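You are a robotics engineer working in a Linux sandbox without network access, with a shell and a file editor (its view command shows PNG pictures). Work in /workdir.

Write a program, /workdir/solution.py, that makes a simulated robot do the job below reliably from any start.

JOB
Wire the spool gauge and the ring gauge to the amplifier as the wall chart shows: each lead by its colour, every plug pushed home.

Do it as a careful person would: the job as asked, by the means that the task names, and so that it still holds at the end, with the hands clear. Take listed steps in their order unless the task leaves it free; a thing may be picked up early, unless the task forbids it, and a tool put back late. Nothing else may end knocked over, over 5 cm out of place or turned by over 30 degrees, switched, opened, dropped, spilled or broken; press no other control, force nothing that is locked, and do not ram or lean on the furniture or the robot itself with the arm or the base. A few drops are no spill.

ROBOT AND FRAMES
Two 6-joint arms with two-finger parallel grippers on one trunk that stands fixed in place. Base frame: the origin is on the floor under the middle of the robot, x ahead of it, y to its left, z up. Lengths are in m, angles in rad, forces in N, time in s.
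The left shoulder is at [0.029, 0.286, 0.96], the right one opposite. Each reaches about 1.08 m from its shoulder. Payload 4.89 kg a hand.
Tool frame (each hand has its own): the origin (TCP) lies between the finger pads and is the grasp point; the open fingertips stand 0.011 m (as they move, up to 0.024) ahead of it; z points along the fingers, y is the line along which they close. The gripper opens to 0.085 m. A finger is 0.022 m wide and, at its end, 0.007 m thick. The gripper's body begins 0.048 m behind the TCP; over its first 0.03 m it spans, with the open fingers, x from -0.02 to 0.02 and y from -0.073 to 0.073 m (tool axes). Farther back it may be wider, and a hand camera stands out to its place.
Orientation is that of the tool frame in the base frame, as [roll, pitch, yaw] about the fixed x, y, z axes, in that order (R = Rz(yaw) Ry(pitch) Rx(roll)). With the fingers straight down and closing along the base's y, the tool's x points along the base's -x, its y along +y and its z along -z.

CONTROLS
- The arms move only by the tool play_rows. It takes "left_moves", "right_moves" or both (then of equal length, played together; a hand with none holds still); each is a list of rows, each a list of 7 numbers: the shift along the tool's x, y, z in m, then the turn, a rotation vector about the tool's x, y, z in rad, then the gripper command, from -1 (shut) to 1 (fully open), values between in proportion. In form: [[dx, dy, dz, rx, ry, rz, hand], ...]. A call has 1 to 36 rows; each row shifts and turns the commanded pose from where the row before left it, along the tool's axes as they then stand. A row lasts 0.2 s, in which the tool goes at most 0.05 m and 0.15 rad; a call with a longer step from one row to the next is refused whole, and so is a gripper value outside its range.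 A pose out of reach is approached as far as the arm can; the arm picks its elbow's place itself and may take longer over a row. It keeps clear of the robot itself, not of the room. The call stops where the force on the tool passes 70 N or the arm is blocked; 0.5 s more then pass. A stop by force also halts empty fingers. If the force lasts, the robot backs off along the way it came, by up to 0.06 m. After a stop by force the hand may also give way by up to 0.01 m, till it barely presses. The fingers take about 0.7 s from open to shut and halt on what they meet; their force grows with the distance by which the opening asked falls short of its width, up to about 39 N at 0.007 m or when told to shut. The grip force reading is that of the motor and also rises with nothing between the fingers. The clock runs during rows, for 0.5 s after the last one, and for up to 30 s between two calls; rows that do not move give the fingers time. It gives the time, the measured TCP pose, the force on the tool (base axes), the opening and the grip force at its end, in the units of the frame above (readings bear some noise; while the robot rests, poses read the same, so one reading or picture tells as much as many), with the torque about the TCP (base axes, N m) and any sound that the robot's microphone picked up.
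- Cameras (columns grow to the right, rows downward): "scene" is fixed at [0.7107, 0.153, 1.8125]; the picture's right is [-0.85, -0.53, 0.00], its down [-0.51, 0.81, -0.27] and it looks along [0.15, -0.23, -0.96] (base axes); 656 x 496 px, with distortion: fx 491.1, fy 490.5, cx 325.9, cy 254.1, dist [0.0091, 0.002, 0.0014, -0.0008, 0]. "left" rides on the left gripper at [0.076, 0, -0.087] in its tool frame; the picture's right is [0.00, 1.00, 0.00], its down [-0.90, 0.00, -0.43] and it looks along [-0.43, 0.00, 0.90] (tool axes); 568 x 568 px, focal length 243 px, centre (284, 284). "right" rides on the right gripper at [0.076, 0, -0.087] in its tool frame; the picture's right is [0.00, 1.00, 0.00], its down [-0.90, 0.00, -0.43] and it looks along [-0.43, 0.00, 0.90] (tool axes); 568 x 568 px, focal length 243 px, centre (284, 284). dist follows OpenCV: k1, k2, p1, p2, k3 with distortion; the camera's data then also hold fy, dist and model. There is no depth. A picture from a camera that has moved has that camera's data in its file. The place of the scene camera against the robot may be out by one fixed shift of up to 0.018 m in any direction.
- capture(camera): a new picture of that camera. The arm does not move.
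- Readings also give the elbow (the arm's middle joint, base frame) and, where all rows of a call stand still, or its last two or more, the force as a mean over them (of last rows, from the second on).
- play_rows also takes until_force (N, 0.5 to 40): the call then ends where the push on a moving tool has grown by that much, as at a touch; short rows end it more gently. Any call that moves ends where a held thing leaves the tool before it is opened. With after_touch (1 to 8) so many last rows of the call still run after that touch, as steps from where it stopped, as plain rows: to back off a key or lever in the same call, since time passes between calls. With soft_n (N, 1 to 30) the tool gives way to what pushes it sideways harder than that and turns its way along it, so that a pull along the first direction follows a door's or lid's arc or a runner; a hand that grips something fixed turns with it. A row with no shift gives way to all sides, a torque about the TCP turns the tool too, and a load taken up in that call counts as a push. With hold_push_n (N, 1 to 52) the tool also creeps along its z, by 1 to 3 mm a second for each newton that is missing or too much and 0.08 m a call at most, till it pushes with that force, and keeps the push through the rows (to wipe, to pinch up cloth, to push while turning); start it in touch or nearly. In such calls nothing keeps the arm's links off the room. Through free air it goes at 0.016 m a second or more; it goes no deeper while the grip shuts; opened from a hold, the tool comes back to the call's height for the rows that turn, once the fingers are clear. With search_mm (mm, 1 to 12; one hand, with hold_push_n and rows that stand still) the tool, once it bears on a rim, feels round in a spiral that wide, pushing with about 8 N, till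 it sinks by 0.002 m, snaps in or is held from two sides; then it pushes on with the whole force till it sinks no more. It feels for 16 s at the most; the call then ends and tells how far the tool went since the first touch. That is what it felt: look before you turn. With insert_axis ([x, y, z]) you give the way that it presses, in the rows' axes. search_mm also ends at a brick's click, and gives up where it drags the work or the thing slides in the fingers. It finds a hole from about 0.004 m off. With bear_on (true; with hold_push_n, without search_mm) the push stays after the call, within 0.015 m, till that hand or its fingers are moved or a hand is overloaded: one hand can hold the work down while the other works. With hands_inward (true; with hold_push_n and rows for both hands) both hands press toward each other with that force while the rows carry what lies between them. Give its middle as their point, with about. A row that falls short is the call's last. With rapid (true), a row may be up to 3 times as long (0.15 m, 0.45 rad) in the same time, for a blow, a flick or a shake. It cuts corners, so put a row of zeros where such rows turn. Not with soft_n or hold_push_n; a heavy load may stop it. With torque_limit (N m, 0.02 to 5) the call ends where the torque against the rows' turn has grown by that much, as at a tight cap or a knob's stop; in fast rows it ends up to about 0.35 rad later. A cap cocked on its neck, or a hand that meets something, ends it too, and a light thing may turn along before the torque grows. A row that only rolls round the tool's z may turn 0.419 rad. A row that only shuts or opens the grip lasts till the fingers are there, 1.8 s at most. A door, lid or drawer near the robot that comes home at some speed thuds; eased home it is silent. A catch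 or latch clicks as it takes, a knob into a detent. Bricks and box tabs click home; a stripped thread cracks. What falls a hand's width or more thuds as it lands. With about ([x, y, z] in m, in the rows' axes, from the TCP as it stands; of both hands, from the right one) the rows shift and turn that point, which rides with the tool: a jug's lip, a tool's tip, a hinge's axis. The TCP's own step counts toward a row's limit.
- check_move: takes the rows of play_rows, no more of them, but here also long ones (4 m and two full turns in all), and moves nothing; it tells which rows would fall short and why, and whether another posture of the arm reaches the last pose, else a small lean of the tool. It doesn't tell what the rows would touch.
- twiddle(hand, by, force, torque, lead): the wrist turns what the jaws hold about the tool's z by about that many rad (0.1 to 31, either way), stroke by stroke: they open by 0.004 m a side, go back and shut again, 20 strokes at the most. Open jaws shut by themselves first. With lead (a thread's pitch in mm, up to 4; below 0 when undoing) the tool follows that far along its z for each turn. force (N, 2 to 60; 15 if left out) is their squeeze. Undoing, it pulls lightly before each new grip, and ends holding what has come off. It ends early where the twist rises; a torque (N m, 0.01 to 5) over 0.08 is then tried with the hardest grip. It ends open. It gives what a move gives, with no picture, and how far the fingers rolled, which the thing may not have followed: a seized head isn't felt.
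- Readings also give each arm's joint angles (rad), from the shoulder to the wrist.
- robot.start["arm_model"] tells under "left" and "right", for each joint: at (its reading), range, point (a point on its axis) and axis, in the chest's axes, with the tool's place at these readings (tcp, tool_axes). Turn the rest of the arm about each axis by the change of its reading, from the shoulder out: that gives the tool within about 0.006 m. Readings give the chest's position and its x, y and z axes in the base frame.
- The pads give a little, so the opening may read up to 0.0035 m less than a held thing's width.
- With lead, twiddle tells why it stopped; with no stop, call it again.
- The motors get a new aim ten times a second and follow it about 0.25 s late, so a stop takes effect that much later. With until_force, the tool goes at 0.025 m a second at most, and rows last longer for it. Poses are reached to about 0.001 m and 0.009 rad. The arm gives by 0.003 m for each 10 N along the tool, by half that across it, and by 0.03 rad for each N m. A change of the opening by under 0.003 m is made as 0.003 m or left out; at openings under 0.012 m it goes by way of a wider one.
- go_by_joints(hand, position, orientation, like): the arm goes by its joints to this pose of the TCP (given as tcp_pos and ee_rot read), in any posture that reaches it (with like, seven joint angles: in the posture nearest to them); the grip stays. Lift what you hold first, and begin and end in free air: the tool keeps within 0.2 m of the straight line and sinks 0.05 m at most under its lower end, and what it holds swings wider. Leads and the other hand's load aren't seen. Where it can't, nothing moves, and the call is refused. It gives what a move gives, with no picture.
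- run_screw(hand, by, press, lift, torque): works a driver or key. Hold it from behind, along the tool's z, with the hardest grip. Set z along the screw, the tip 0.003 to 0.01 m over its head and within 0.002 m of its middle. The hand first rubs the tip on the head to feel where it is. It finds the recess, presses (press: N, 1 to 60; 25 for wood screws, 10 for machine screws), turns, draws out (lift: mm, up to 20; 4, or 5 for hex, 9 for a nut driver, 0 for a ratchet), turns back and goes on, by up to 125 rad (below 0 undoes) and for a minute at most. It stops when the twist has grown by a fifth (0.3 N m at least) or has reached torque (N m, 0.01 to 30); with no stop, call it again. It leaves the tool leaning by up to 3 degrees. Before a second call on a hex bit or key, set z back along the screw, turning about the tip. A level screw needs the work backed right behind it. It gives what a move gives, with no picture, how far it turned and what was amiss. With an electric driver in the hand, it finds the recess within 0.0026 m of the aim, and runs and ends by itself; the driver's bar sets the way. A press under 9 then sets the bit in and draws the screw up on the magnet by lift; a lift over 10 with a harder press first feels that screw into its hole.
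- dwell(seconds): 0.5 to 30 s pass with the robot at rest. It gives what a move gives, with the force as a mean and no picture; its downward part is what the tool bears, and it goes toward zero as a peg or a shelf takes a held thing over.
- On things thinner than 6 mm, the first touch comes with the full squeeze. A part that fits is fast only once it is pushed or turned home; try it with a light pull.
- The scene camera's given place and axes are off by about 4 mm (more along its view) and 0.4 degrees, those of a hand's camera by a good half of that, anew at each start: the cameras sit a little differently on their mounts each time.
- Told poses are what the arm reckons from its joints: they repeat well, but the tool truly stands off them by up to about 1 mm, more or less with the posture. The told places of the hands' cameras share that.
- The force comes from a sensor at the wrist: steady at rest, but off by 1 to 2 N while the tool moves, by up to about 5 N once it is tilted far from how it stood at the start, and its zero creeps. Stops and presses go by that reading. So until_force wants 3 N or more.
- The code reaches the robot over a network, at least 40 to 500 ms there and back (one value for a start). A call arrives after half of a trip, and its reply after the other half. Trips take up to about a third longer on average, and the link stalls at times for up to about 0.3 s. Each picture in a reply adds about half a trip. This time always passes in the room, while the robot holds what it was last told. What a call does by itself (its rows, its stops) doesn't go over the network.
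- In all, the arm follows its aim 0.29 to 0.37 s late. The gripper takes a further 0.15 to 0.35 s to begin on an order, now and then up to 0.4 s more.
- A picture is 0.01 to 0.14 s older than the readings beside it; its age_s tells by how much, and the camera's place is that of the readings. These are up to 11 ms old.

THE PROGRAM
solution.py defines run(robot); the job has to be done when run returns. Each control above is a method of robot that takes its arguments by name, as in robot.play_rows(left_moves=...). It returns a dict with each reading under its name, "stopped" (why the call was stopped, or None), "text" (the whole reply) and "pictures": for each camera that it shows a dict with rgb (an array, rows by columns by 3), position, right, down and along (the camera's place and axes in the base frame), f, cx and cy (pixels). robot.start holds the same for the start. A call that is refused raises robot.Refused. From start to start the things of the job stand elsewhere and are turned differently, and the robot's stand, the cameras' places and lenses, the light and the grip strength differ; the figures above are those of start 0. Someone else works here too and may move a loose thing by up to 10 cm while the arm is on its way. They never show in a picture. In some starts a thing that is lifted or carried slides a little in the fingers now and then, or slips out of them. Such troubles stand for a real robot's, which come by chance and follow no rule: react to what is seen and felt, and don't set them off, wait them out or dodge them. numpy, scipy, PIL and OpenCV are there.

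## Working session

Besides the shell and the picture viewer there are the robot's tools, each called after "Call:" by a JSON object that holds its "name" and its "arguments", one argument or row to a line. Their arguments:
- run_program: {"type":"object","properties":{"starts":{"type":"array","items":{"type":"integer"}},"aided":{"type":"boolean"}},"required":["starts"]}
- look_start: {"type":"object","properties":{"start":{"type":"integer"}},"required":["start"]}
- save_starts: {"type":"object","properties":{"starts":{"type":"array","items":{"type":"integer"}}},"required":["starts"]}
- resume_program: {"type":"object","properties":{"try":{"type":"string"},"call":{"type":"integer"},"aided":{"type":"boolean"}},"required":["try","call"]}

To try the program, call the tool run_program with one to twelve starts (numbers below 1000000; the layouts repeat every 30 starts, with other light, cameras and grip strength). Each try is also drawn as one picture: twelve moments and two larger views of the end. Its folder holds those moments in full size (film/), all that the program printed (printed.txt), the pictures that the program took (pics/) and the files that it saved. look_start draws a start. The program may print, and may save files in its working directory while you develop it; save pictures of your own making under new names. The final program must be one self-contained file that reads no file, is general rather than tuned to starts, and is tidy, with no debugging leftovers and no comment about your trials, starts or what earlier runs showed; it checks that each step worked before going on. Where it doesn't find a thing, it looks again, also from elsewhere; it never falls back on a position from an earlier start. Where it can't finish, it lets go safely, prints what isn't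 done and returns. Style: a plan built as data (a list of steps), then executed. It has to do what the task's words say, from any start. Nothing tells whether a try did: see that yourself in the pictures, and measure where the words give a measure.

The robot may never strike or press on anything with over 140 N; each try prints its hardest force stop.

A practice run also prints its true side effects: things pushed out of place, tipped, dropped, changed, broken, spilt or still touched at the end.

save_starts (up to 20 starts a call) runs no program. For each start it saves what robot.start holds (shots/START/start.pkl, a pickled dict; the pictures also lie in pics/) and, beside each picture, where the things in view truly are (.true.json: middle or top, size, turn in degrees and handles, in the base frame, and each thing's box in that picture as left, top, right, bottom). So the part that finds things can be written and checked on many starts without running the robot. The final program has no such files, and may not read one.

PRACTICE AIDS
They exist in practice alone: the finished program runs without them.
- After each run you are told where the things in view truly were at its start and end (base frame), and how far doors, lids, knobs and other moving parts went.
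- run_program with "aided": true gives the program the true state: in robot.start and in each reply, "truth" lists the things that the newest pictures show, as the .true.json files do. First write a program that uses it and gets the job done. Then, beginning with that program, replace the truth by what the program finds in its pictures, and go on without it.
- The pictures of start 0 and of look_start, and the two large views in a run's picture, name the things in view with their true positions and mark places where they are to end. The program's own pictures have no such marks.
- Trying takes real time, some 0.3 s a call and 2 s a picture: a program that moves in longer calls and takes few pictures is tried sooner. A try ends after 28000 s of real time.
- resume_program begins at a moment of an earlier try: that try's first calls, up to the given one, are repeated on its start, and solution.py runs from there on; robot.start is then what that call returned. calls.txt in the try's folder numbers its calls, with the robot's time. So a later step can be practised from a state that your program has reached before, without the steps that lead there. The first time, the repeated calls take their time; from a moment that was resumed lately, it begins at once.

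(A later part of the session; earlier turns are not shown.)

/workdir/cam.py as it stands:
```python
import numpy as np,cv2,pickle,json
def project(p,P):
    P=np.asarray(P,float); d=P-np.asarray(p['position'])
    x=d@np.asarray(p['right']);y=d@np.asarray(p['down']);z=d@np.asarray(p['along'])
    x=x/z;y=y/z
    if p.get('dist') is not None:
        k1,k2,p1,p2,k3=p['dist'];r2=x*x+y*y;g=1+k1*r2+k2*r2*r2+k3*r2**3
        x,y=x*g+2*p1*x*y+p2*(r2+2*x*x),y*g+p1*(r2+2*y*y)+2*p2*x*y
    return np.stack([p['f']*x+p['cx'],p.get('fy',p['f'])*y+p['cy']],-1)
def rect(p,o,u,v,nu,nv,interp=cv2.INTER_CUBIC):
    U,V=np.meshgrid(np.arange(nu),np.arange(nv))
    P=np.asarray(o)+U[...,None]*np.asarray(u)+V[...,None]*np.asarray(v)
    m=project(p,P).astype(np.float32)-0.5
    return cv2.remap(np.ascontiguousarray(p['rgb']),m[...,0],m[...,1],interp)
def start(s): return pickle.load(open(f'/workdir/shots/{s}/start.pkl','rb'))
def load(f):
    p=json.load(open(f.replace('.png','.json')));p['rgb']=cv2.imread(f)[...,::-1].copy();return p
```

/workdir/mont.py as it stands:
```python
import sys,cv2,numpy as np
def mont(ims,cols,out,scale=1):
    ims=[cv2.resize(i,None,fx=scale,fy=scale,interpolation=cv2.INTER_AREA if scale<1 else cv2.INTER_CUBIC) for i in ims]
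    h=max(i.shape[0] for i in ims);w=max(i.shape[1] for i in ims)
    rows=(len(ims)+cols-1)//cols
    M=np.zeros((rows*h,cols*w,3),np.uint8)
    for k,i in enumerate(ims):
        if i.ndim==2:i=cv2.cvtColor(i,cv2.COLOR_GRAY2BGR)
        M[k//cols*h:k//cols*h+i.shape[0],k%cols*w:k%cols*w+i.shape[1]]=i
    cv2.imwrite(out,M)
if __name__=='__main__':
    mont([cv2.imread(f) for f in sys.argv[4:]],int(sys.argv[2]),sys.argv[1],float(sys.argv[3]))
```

View /workdir/tmp/a.png

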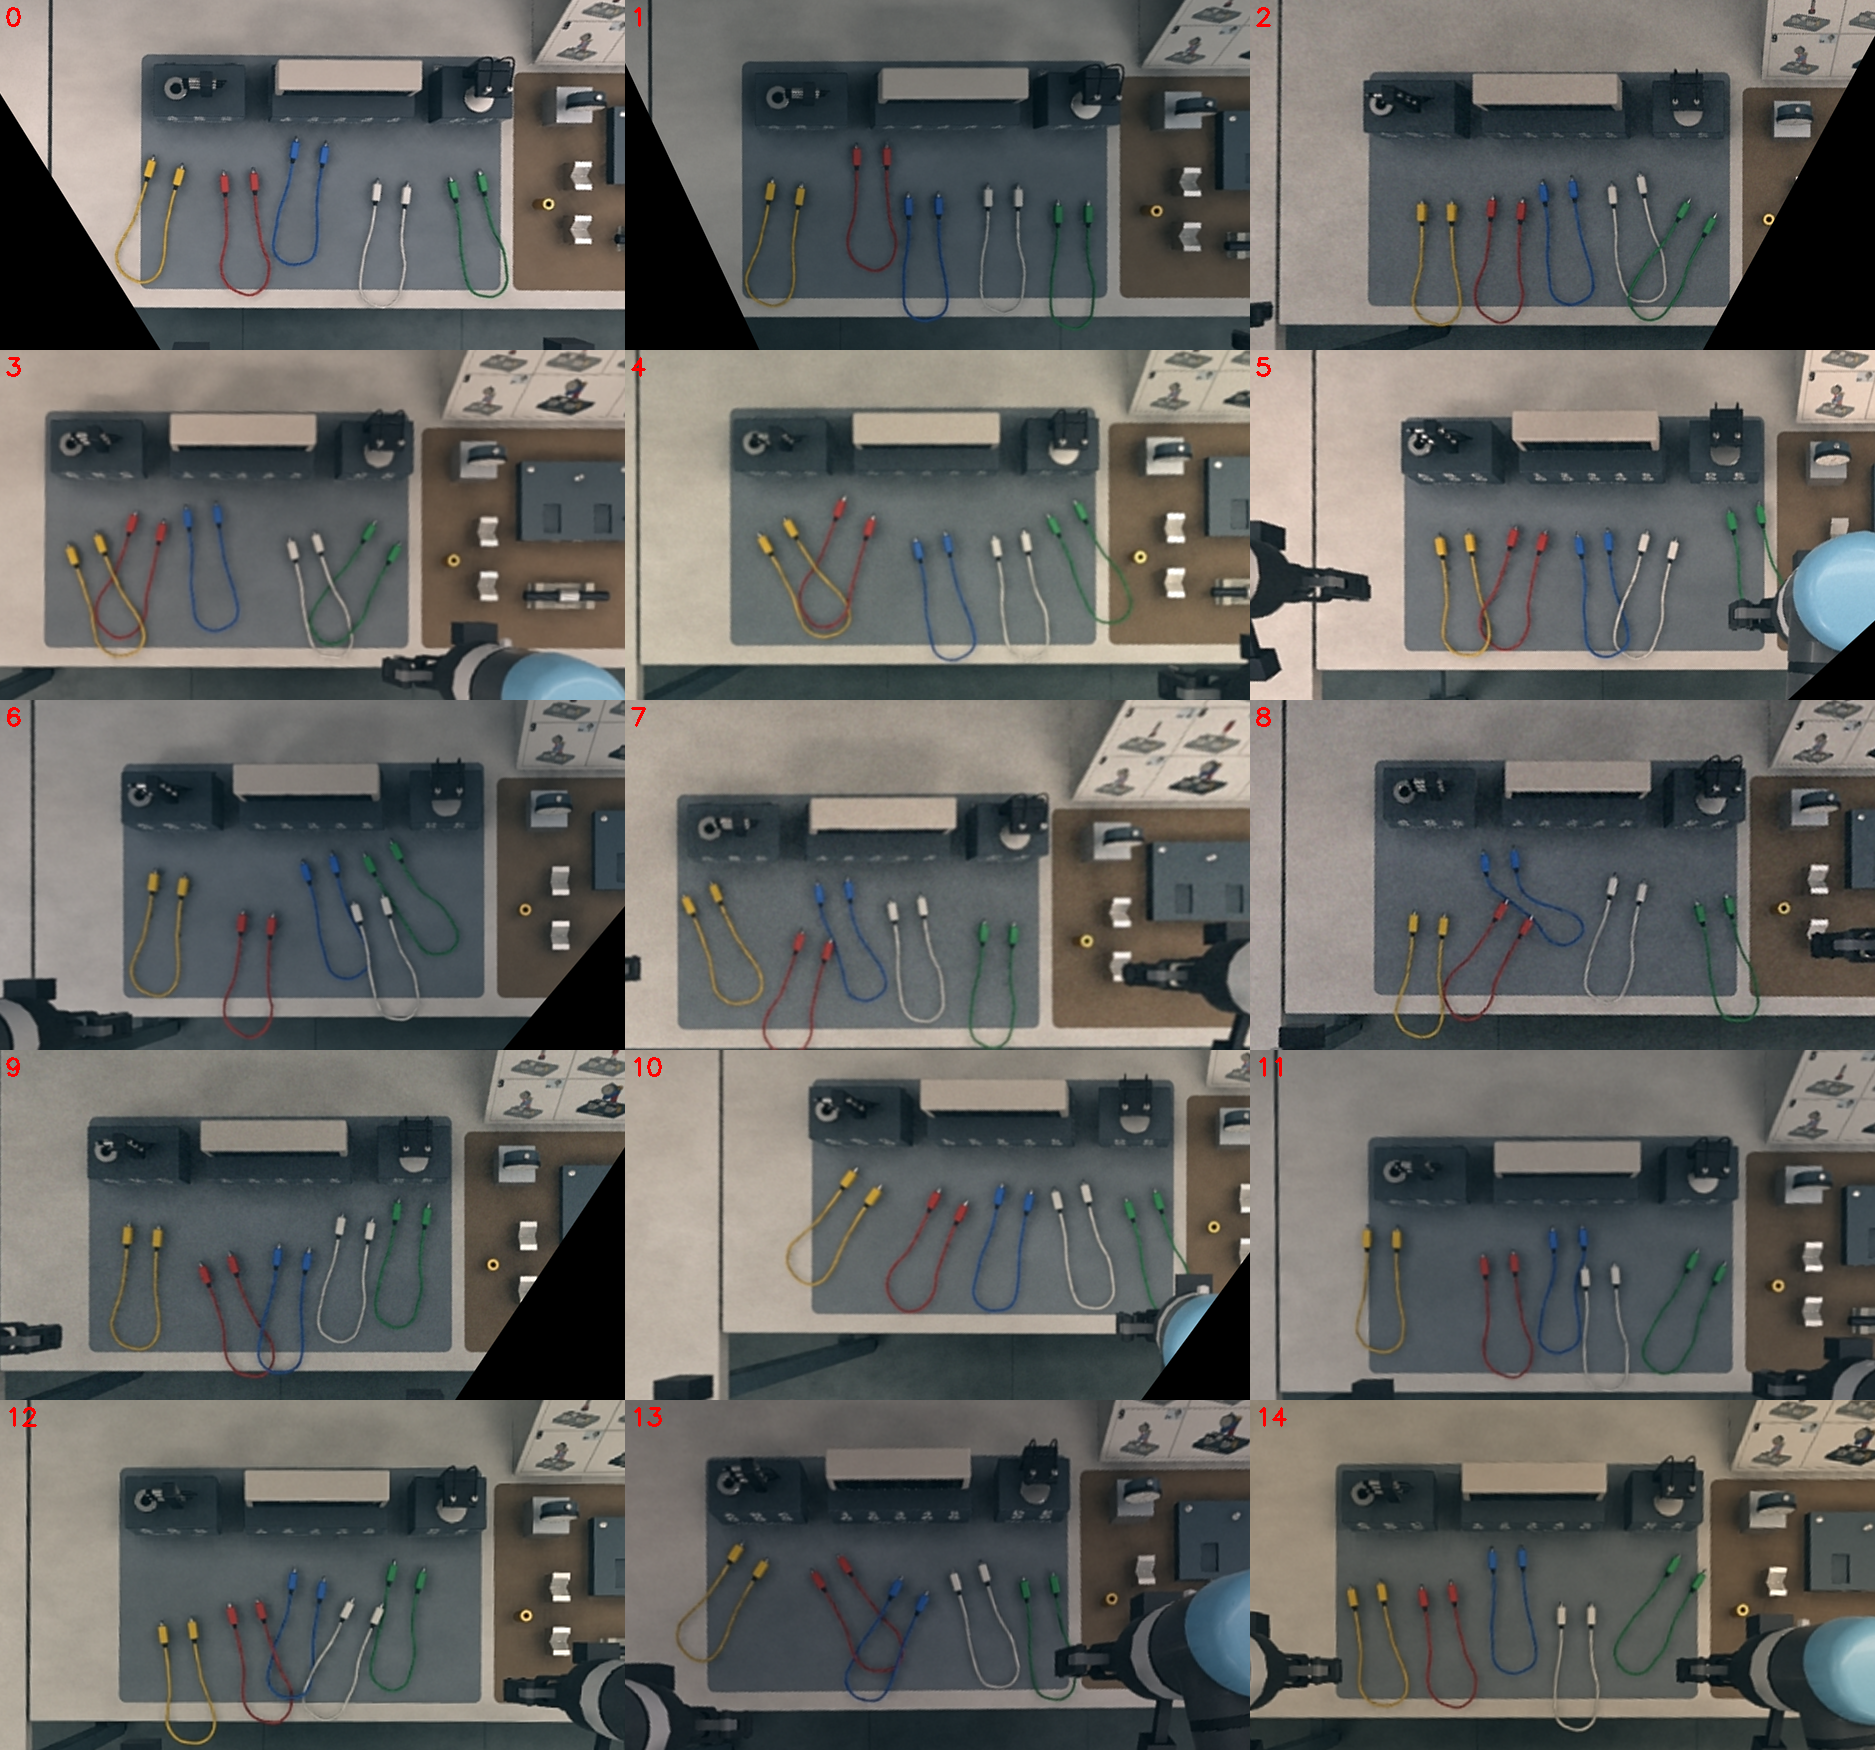

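View /workdir/tmp/b.png

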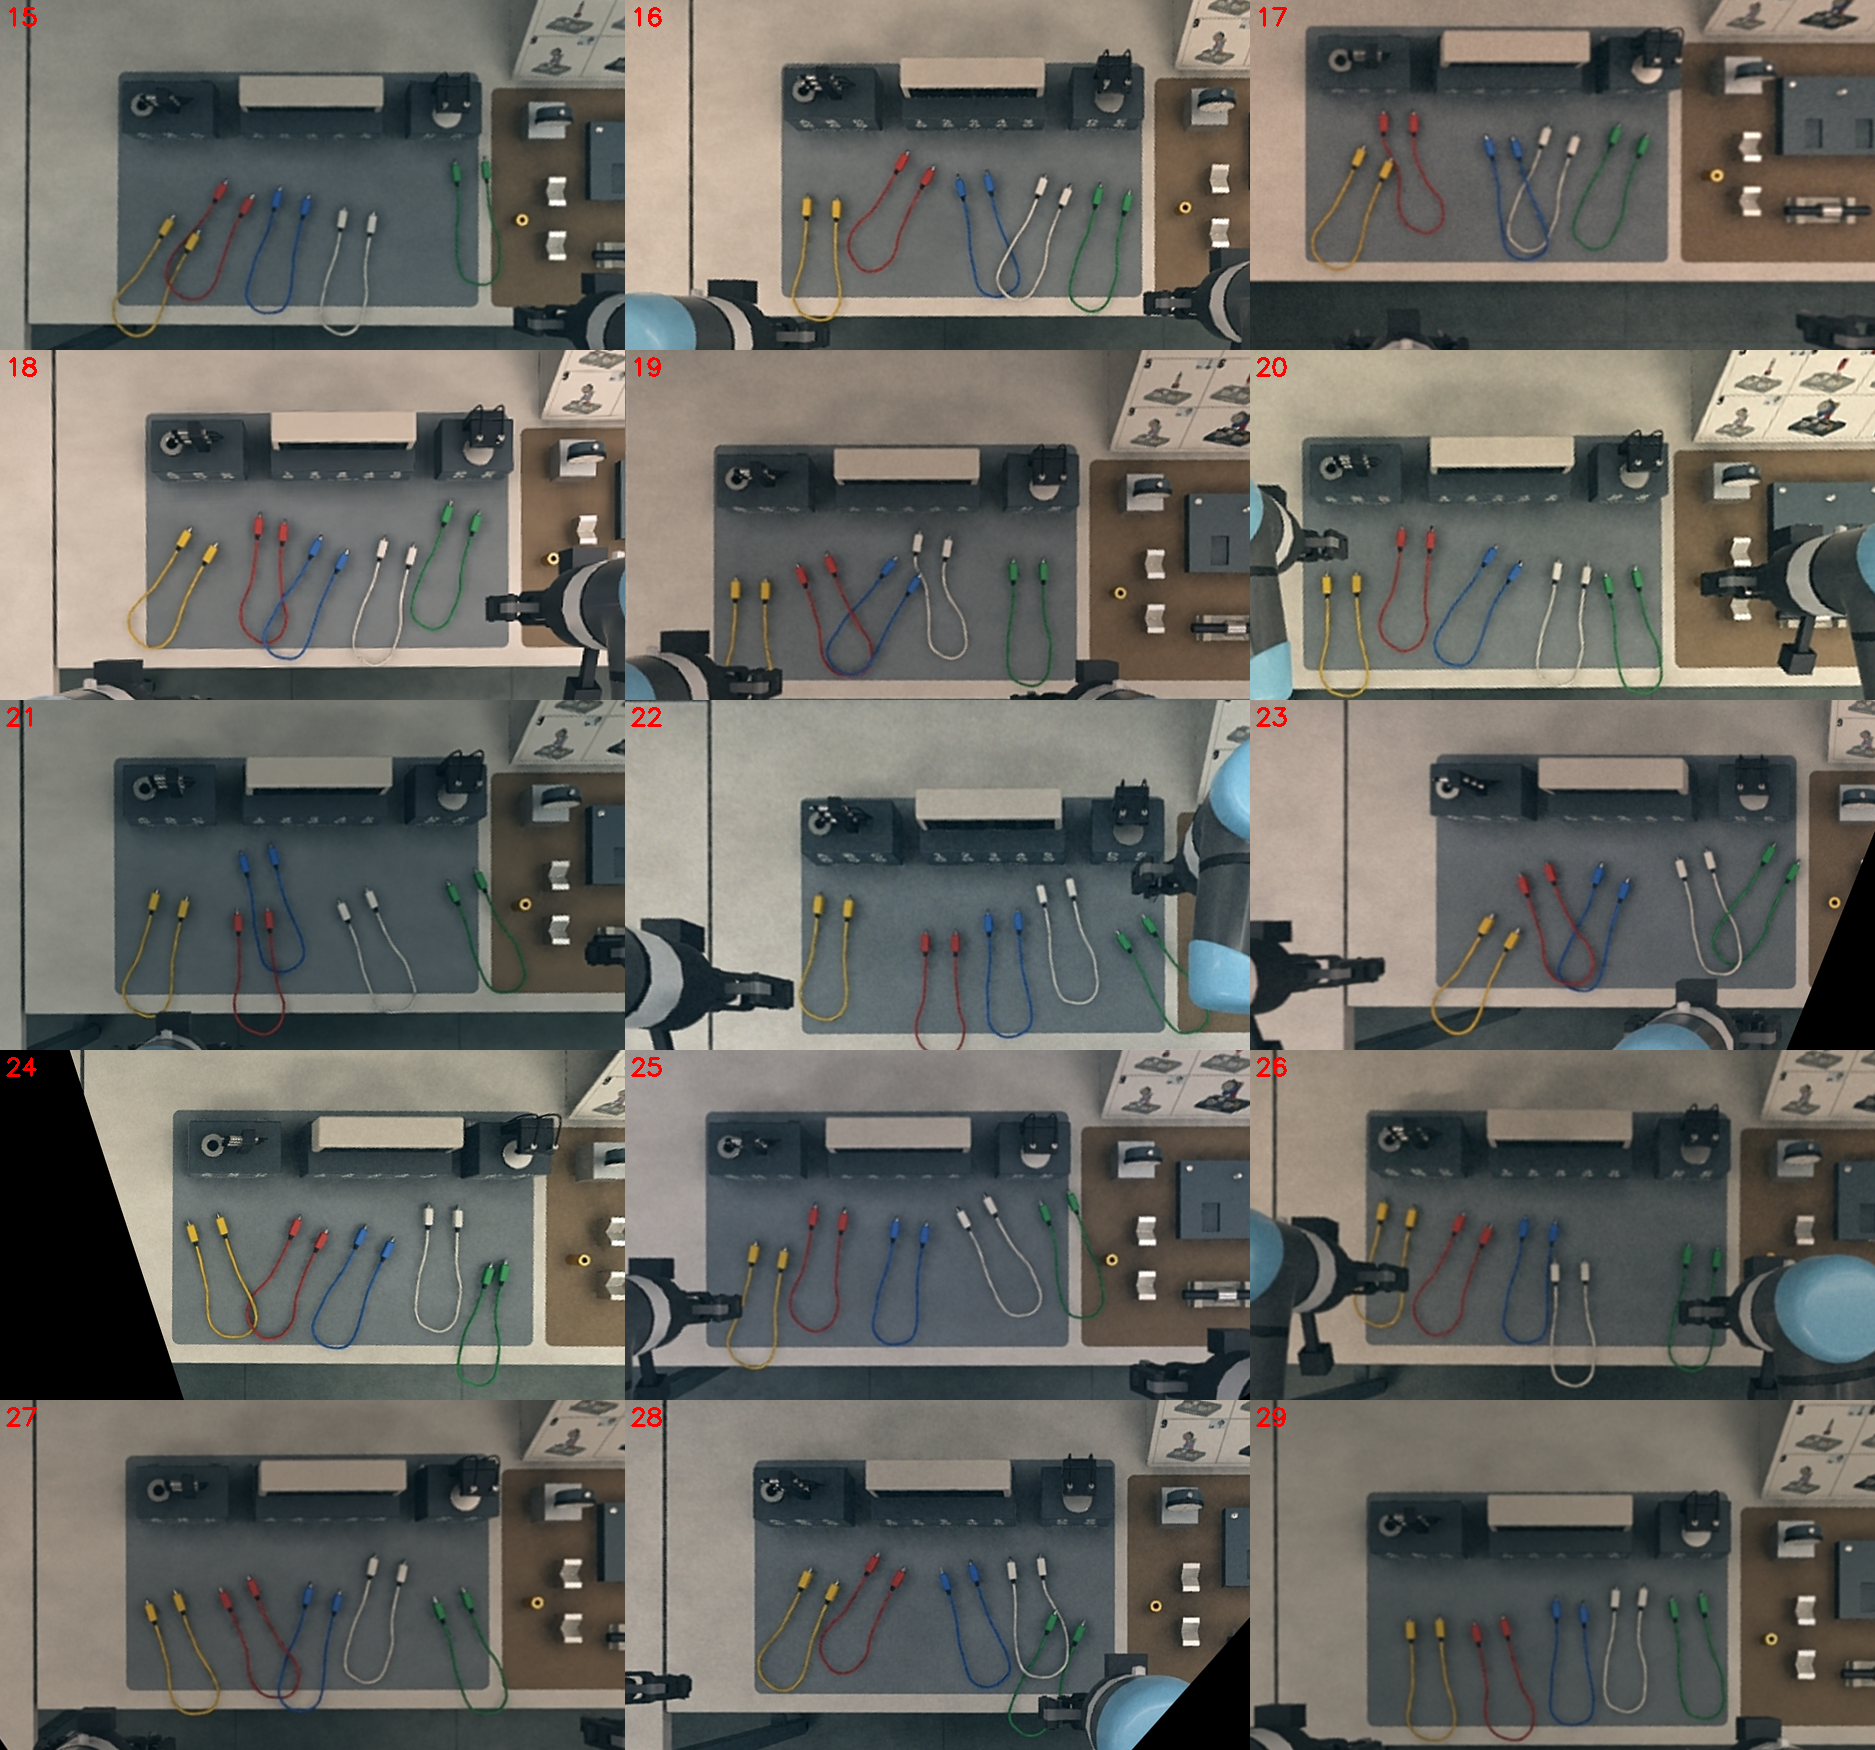

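View /workdir/tmp/c.png

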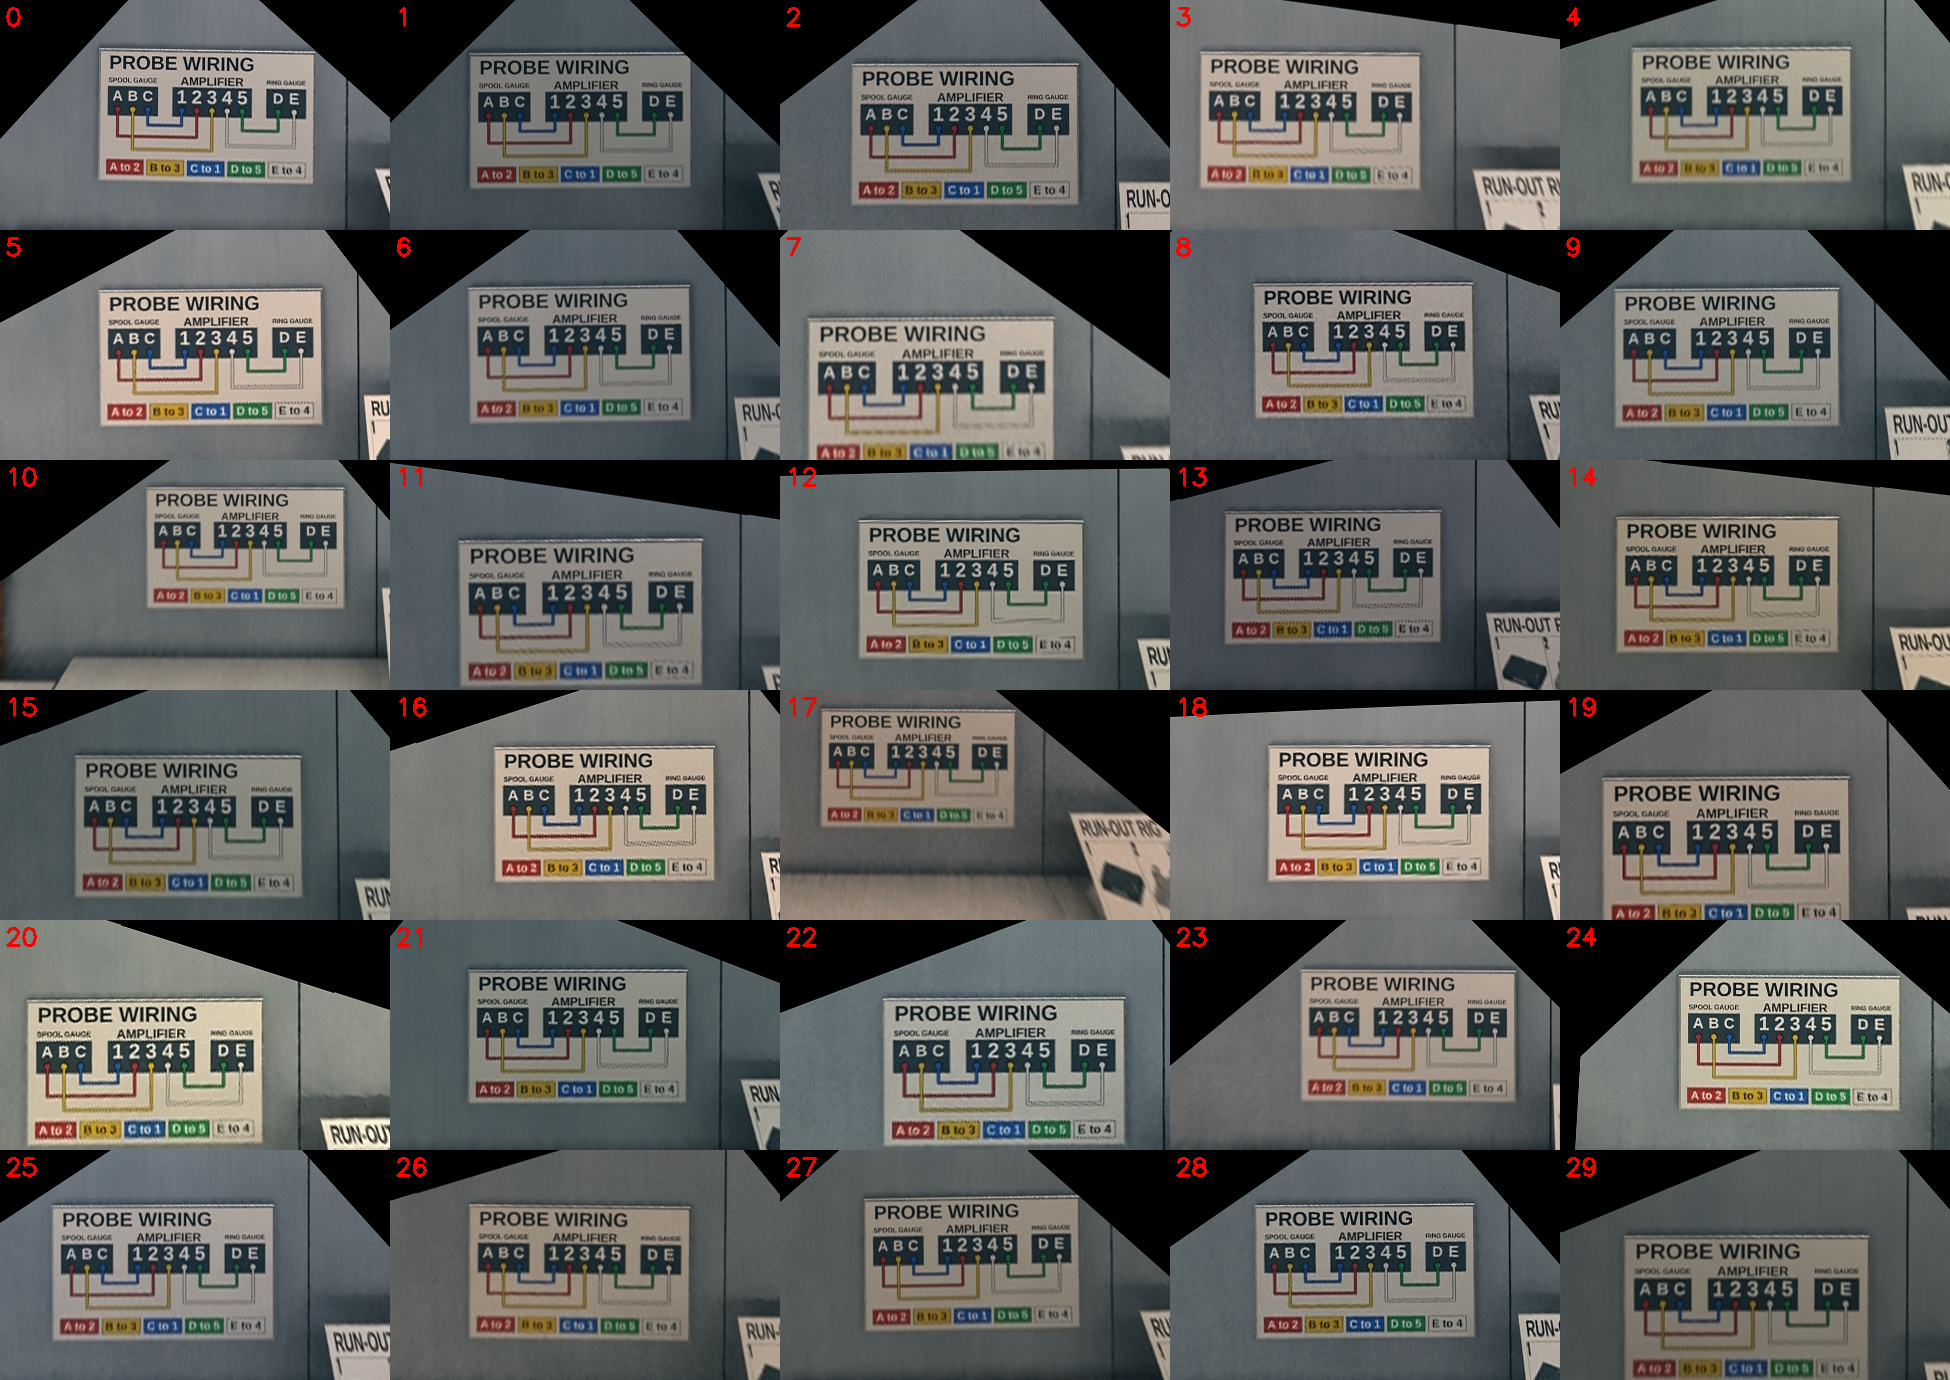

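```bash
cd /workdir; cat > solution.py <<'E'
import numpy as np, time
from scipy.spatial.transform import Rotation as Rot
def ori(tilt,yaw=0):
    return Rot.from_euler('z',yaw)*Rot.from_euler('y',-tilt)*Rot.from_matrix(np.diag([-1.,1,-1]))
class A:
    def __init__(s,robot): s.r=robot; s.last=robot.start; s.g={'left':1,'right':1}
    def move(s,h,p,R,g=None,**k):
        p0=np.array(s.last[h+'_tcp_pos']);R0=Rot.from_euler('xyz',s.last[h+'_ee_rot'])
        if g is not None: s.g[h]=g
        p=np.array(p,float);rv=(R0.inv()*R).as_rotvec()
        n=int(max(1,np.ceil(np.linalg.norm(p-p0)/0.04),np.ceil(np.linalg.norm(rv)/0.12)))
        rows=[]
        for i in range(n):
            Ri=R0*Rot.from_rotvec(rv*i/n)
            rows.append([*Ri.inv().apply((p-p0)/n),*(rv/n),s.g[h]])
        t=time.time()
        s.last=s.r.play_rows(**{h+'_moves':[[float(x) for x in r] for r in rows]},**k)
        print(h,p,s.last['stopped'],s.last[h+'_tcp_pos'],list(s.last.get('pictures',{})),time.time()-t)
        return s.last
def run(robot):
    a=A(robot)
    d=np.radians
    a.move('right',[0.55,-0.35,1.05],ori(0))
    print(a.last['text'])
    a.move('left',[0.72,0.0,0.95],ori(0)); robot.capture(camera='left')
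    a.move('left',[0.72,0.0,0.85],ori(d(25))); r=robot.capture(camera='left'); print(r['text'])
    a.move('left',[0.80,0.0,0.80],ori(d(25))); robot.capture(camera='left')
    a.move('left',[0.80,0.19,0.80],ori(d(25))); robot.capture(camera='left')
    a.move('left',[0.80,0.19,0.80],ori(d(25)),-0.6); a.move('left',[0.83,0.19,0.79],ori(d(25)));robot.capture(camera='left');robot.capture(camera='scene')
    a.move('left',[0.755,0.135,0.79],ori(d(25)),0);robot.capture(camera='left')
    a.move('right',[0.80,-0.24,0.81],ori(d(25)));robot.capture(camera='right')
    a.move('right',[0.75,-0.08,0.81],ori(d(25),d(80)));robot.capture(camera='right')
E
```

```text
(no output)
```

Call:
{"name": "run_program", "arguments": {
  "starts": [0]
}}

```text
start 0: the program ran to its end; ended at 21 s after 19 calls; force stops 0; side effects: none; picture: runs/004_start0/film.png
truly, at the start (base frame, m): yellow lead middle [0.664, 0.261, 0.743]; yellow plug middle [0.775, 0.254, 0.746], turned 74.0 degrees; yellow plug middle [0.762, 0.208, 0.746], turned 74.0 degrees; red lead middle [0.644, 0.103, 0.743]; red plug middle [0.751, 0.135, 0.746], turned 94.0 degrees; red plug middle [0.755, 0.087, 0.746], turned 94.0 degrees; blue lead middle [0.694, 0.015, 0.743]; blue plug middle [0.806, 0.022, 0.746], turned 81.0 degrees; blue plug middle [0.799, -0.025, 0.746], turned 81.0 degrees; white lead middle [0.628, -0.123, 0.743]; white plug middle [0.739, -0.111, 0.746], turned 84.0 degrees; white plug middle [0.734, -0.158, 0.746], turned 84.0 degrees; green lead middle [0.643, -0.283, 0.743]; green plug middle [0.744, -0.235, 0.746], turned 103.0 degrees; green plug middle [0.755, -0.282, 0.746], turned 103.0 degrees; brass end stop middle [0.72, -0.375, 0.758], turned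 -90.0 degrees
truly, at the end (base frame, m): yellow lead middle [0.664, 0.261, 0.743]; yellow plug middle [0.775, 0.254, 0.746], turned 74.0 degrees; yellow plug middle [0.762, 0.208, 0.746], turned 74.0 degrees; red lead middle [0.644, 0.103, 0.743]; red plug middle [0.751, 0.135, 0.746], turned 94.0 degrees; red plug middle [0.755, 0.087, 0.746], turned 94.0 degrees; blue lead middle [0.694, 0.015, 0.743]; blue plug middle [0.806, 0.022, 0.746], turned 81.0 degrees; blue plug middle [0.799, -0.025, 0.746], turned 81.0 degrees; white lead middle [0.628, -0.123, 0.743]; white plug middle [0.739, -0.111, 0.746], turned 84.0 degrees; white plug middle [0.734, -0.158, 0.746], turned 84.0 degrees; green lead middle [0.643, -0.283, 0.743]; round dial gauge middle [0.875, -0.41, 0.799], turned -90.0 degrees; vee block middle [0.765, -0.43, 0.758], turned -90.0 degrees; dial holder middle [0.875, -0.41, 0.763], turned -90.0 degrees
right [ 0.55 -0.35  1.05] None [0.5498, -0.35, 1.05] [] 0.966559886932373
t: 1.6
left_tcp_pos: [0.5344, 0.1723, 1.1387]
left_ee_rot: [-3.14, 0.002, 3.142]
left_contact_force: [-0.1, 0.1, -0.3]
left_wrist_torque: [-0.02, -0.02, 0.0]
left_opening: 0.0852
left_grasp_force: 0.1
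left_joint angles: [0.227, 0.059, 0.0, 1.52, 1.583, 1.569, 0.229]
left_elbow: [0.083, 0.4069, 1.3839]
right_tcp_pos: [0.5498, -0.35, 1.05]
right_ee_rot: [3.138, 0.0, -3.14]
right_contact_force: [0.2, -0.2, -0.7]
right_wrist_torque: [0.01, 0.02, 0.0]
right_opening: 0.0852
right_grasp_force: 0.1
right_joint angles: [-0.134, -0.01, 0.0, 1.82, 1.81, 1.567, -0.134]
right_elbow: [0.0561, -0.412, 1.385]
right joints allow a turn about the tool's z of: [3.142, -2.793]
chest position: [0.0001, 0.0001, 0.9603]
chest axes: [[1.0, -0.0001, 0.0], [0.0001, 1.0, 0.0001], [0.0, -0.0001, 1.0]]
left [0.72 0.   0.95] None [0.7197, 0.0005, 0.9502] [] 1.4304935932159424
left [0.72 0.   0.85] None [0.7199, 0.0005, 0.851] [] 0.982170820236206
taken
left [0.8 0.  0.8] None [0.8006, 0.0001, 0.7995] [] 0.8918077945709229
left [0.8  0.19 0.8 ] None [0.7999, 0.19, 0.7996] [] 1.1177163124084473
left [0.8  0.19 0.8 ] None [0.8001, 0.1899, 0.8006] [] 1.1324830055236816
left [0.83 0.19 0.79] None [0.83, 0.1901, 0.7897] [] 0.8357028961181641
left [0.755 0.135 0.79 ] None [0.7554, 0.1348, 0.7904] [] 0.92153000831604
right [ 0.8  -0.24  0.81] None [0.8007, -0.2405, 0.8102] [] 1.9710893630981445
right [ 0.75 -0.08  0.81] None [0.7486, -0.0799, 0.8098] [] 2.0303454399108887
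```

```bash
cd /workdir; ls runs/004_start0 runs/004_start0/pics; cat runs/004_start0/calls.txt | cut -c1-200; python3 mont.py tmp/a.png 3 1.1 $(ls runs/004_start0/pics/*.png | grep -v /000_)
```

```text
runs/004_start0:
calls.txt
film
film.png
pics
printed.txt
solution.py

runs/004_start0/pics:
000_left.json
000_left.png
000_right.json
000_right.png
000_scene.json
000_scene.png
003_left.json
003_left.png
006_left.json
006_left.png
008_left.json
008_left.png
010_left.json
010_left.png
014_left.json
014_left.png
015_scene.json
015_scene.png
017_left.json
017_left.png
019_right.json
019_right.png
022_right.json
022_right.png
1 1.6 s play_rows
2 4.0 s play_rows
3 4.1 s capture
4 5.8 s play_rows
5 5.9 s capture
6 7.4 s play_rows
7 7.5 s capture
8 9.4 s play_rows
9 9.5 s capture
10 11.4 s play_rows
11 12.4 s play_rows
12 12.5 s capture
13 12.8 s capture
14 14.2 s play_rows
15 14.3 s capture
16 17.4 s play_rows
17 17.6 s capture
18 20.8 s play_rows
19 20.9 s capture
```

View /workdir/tmp/a.png

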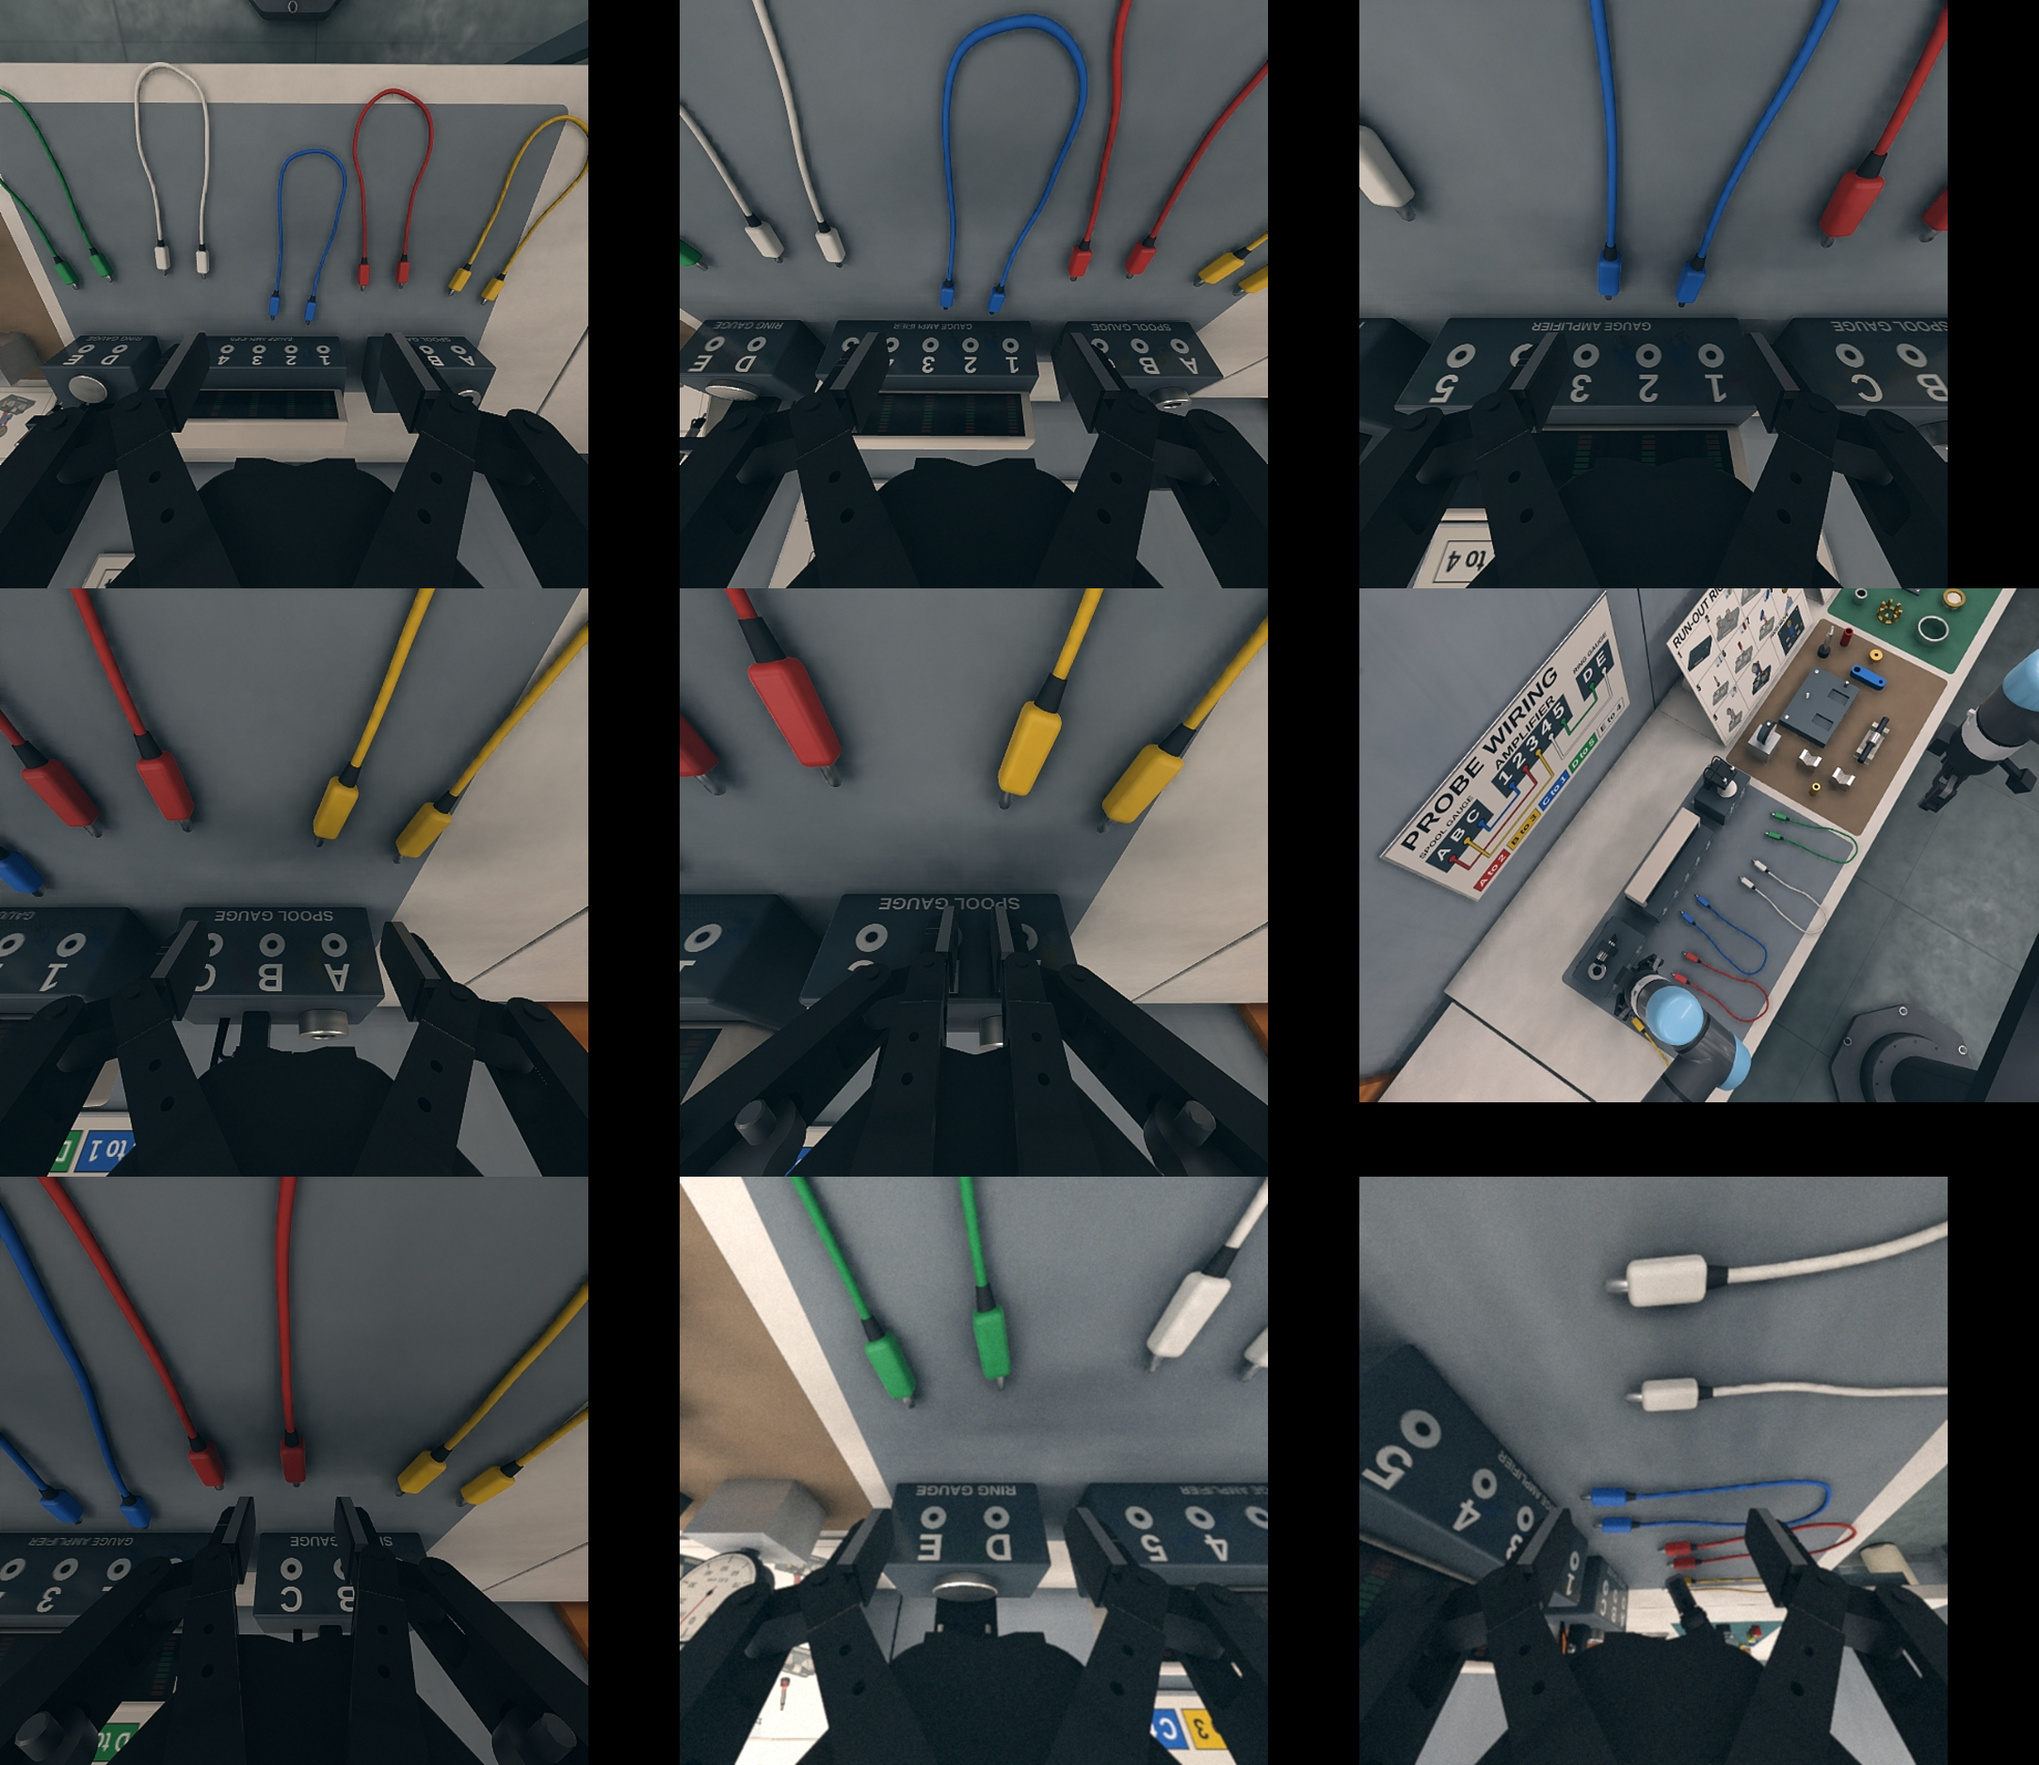

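```bash
cd /workdir; python3 - <<'E'
from cam import *
from mont import mont
ims=[]
for f in ['003_left','006_left','008_left','010_left','017_left','019_right','022_right']:
    p=load(f'runs/004_start0/pics/{f}.png')
    i=rect(p,[0.88,0.3,0.82],[0,-.00033,0],[0,0,-.00033],1850,270)[...,::-1].copy()
    ims.append(i)
mont(ims,1,'tmp/a.png')
ims=[]
for f,c,yaw in [('014_left',[0.762,0.208,0.746],74),('010_left',[0.762,0.208,0.746],74),('022_right',[0.734,-0.158,0.746],84),('022_right',[0.739,-0.111,0.746],84)]:
    p=load(f'runs/004_start0/pics/{f}.png')
    a=np.radians(yaw-90);u=np.array([np.cos(a),np.sin(a),0]);v=np.array([np.sin(a),-np.cos(a),0])
    i=rect(p,np.array(c)-u*0.04-v*0.02,u*1e-4,v*1e-4,800,400)[...,::-1].copy()
    for k in range(0,800,50): cv2.line(i,(k,0),(k,30 if k%100 else 60),(0,0,255),1)
    for k in range(0,400,50): cv2.line(i,(0,k),(30,k),(0,0,255),1)
    ims.append(i)
mont(ims,2,'tmp/b.png')
E
```

```text
(no output)
```

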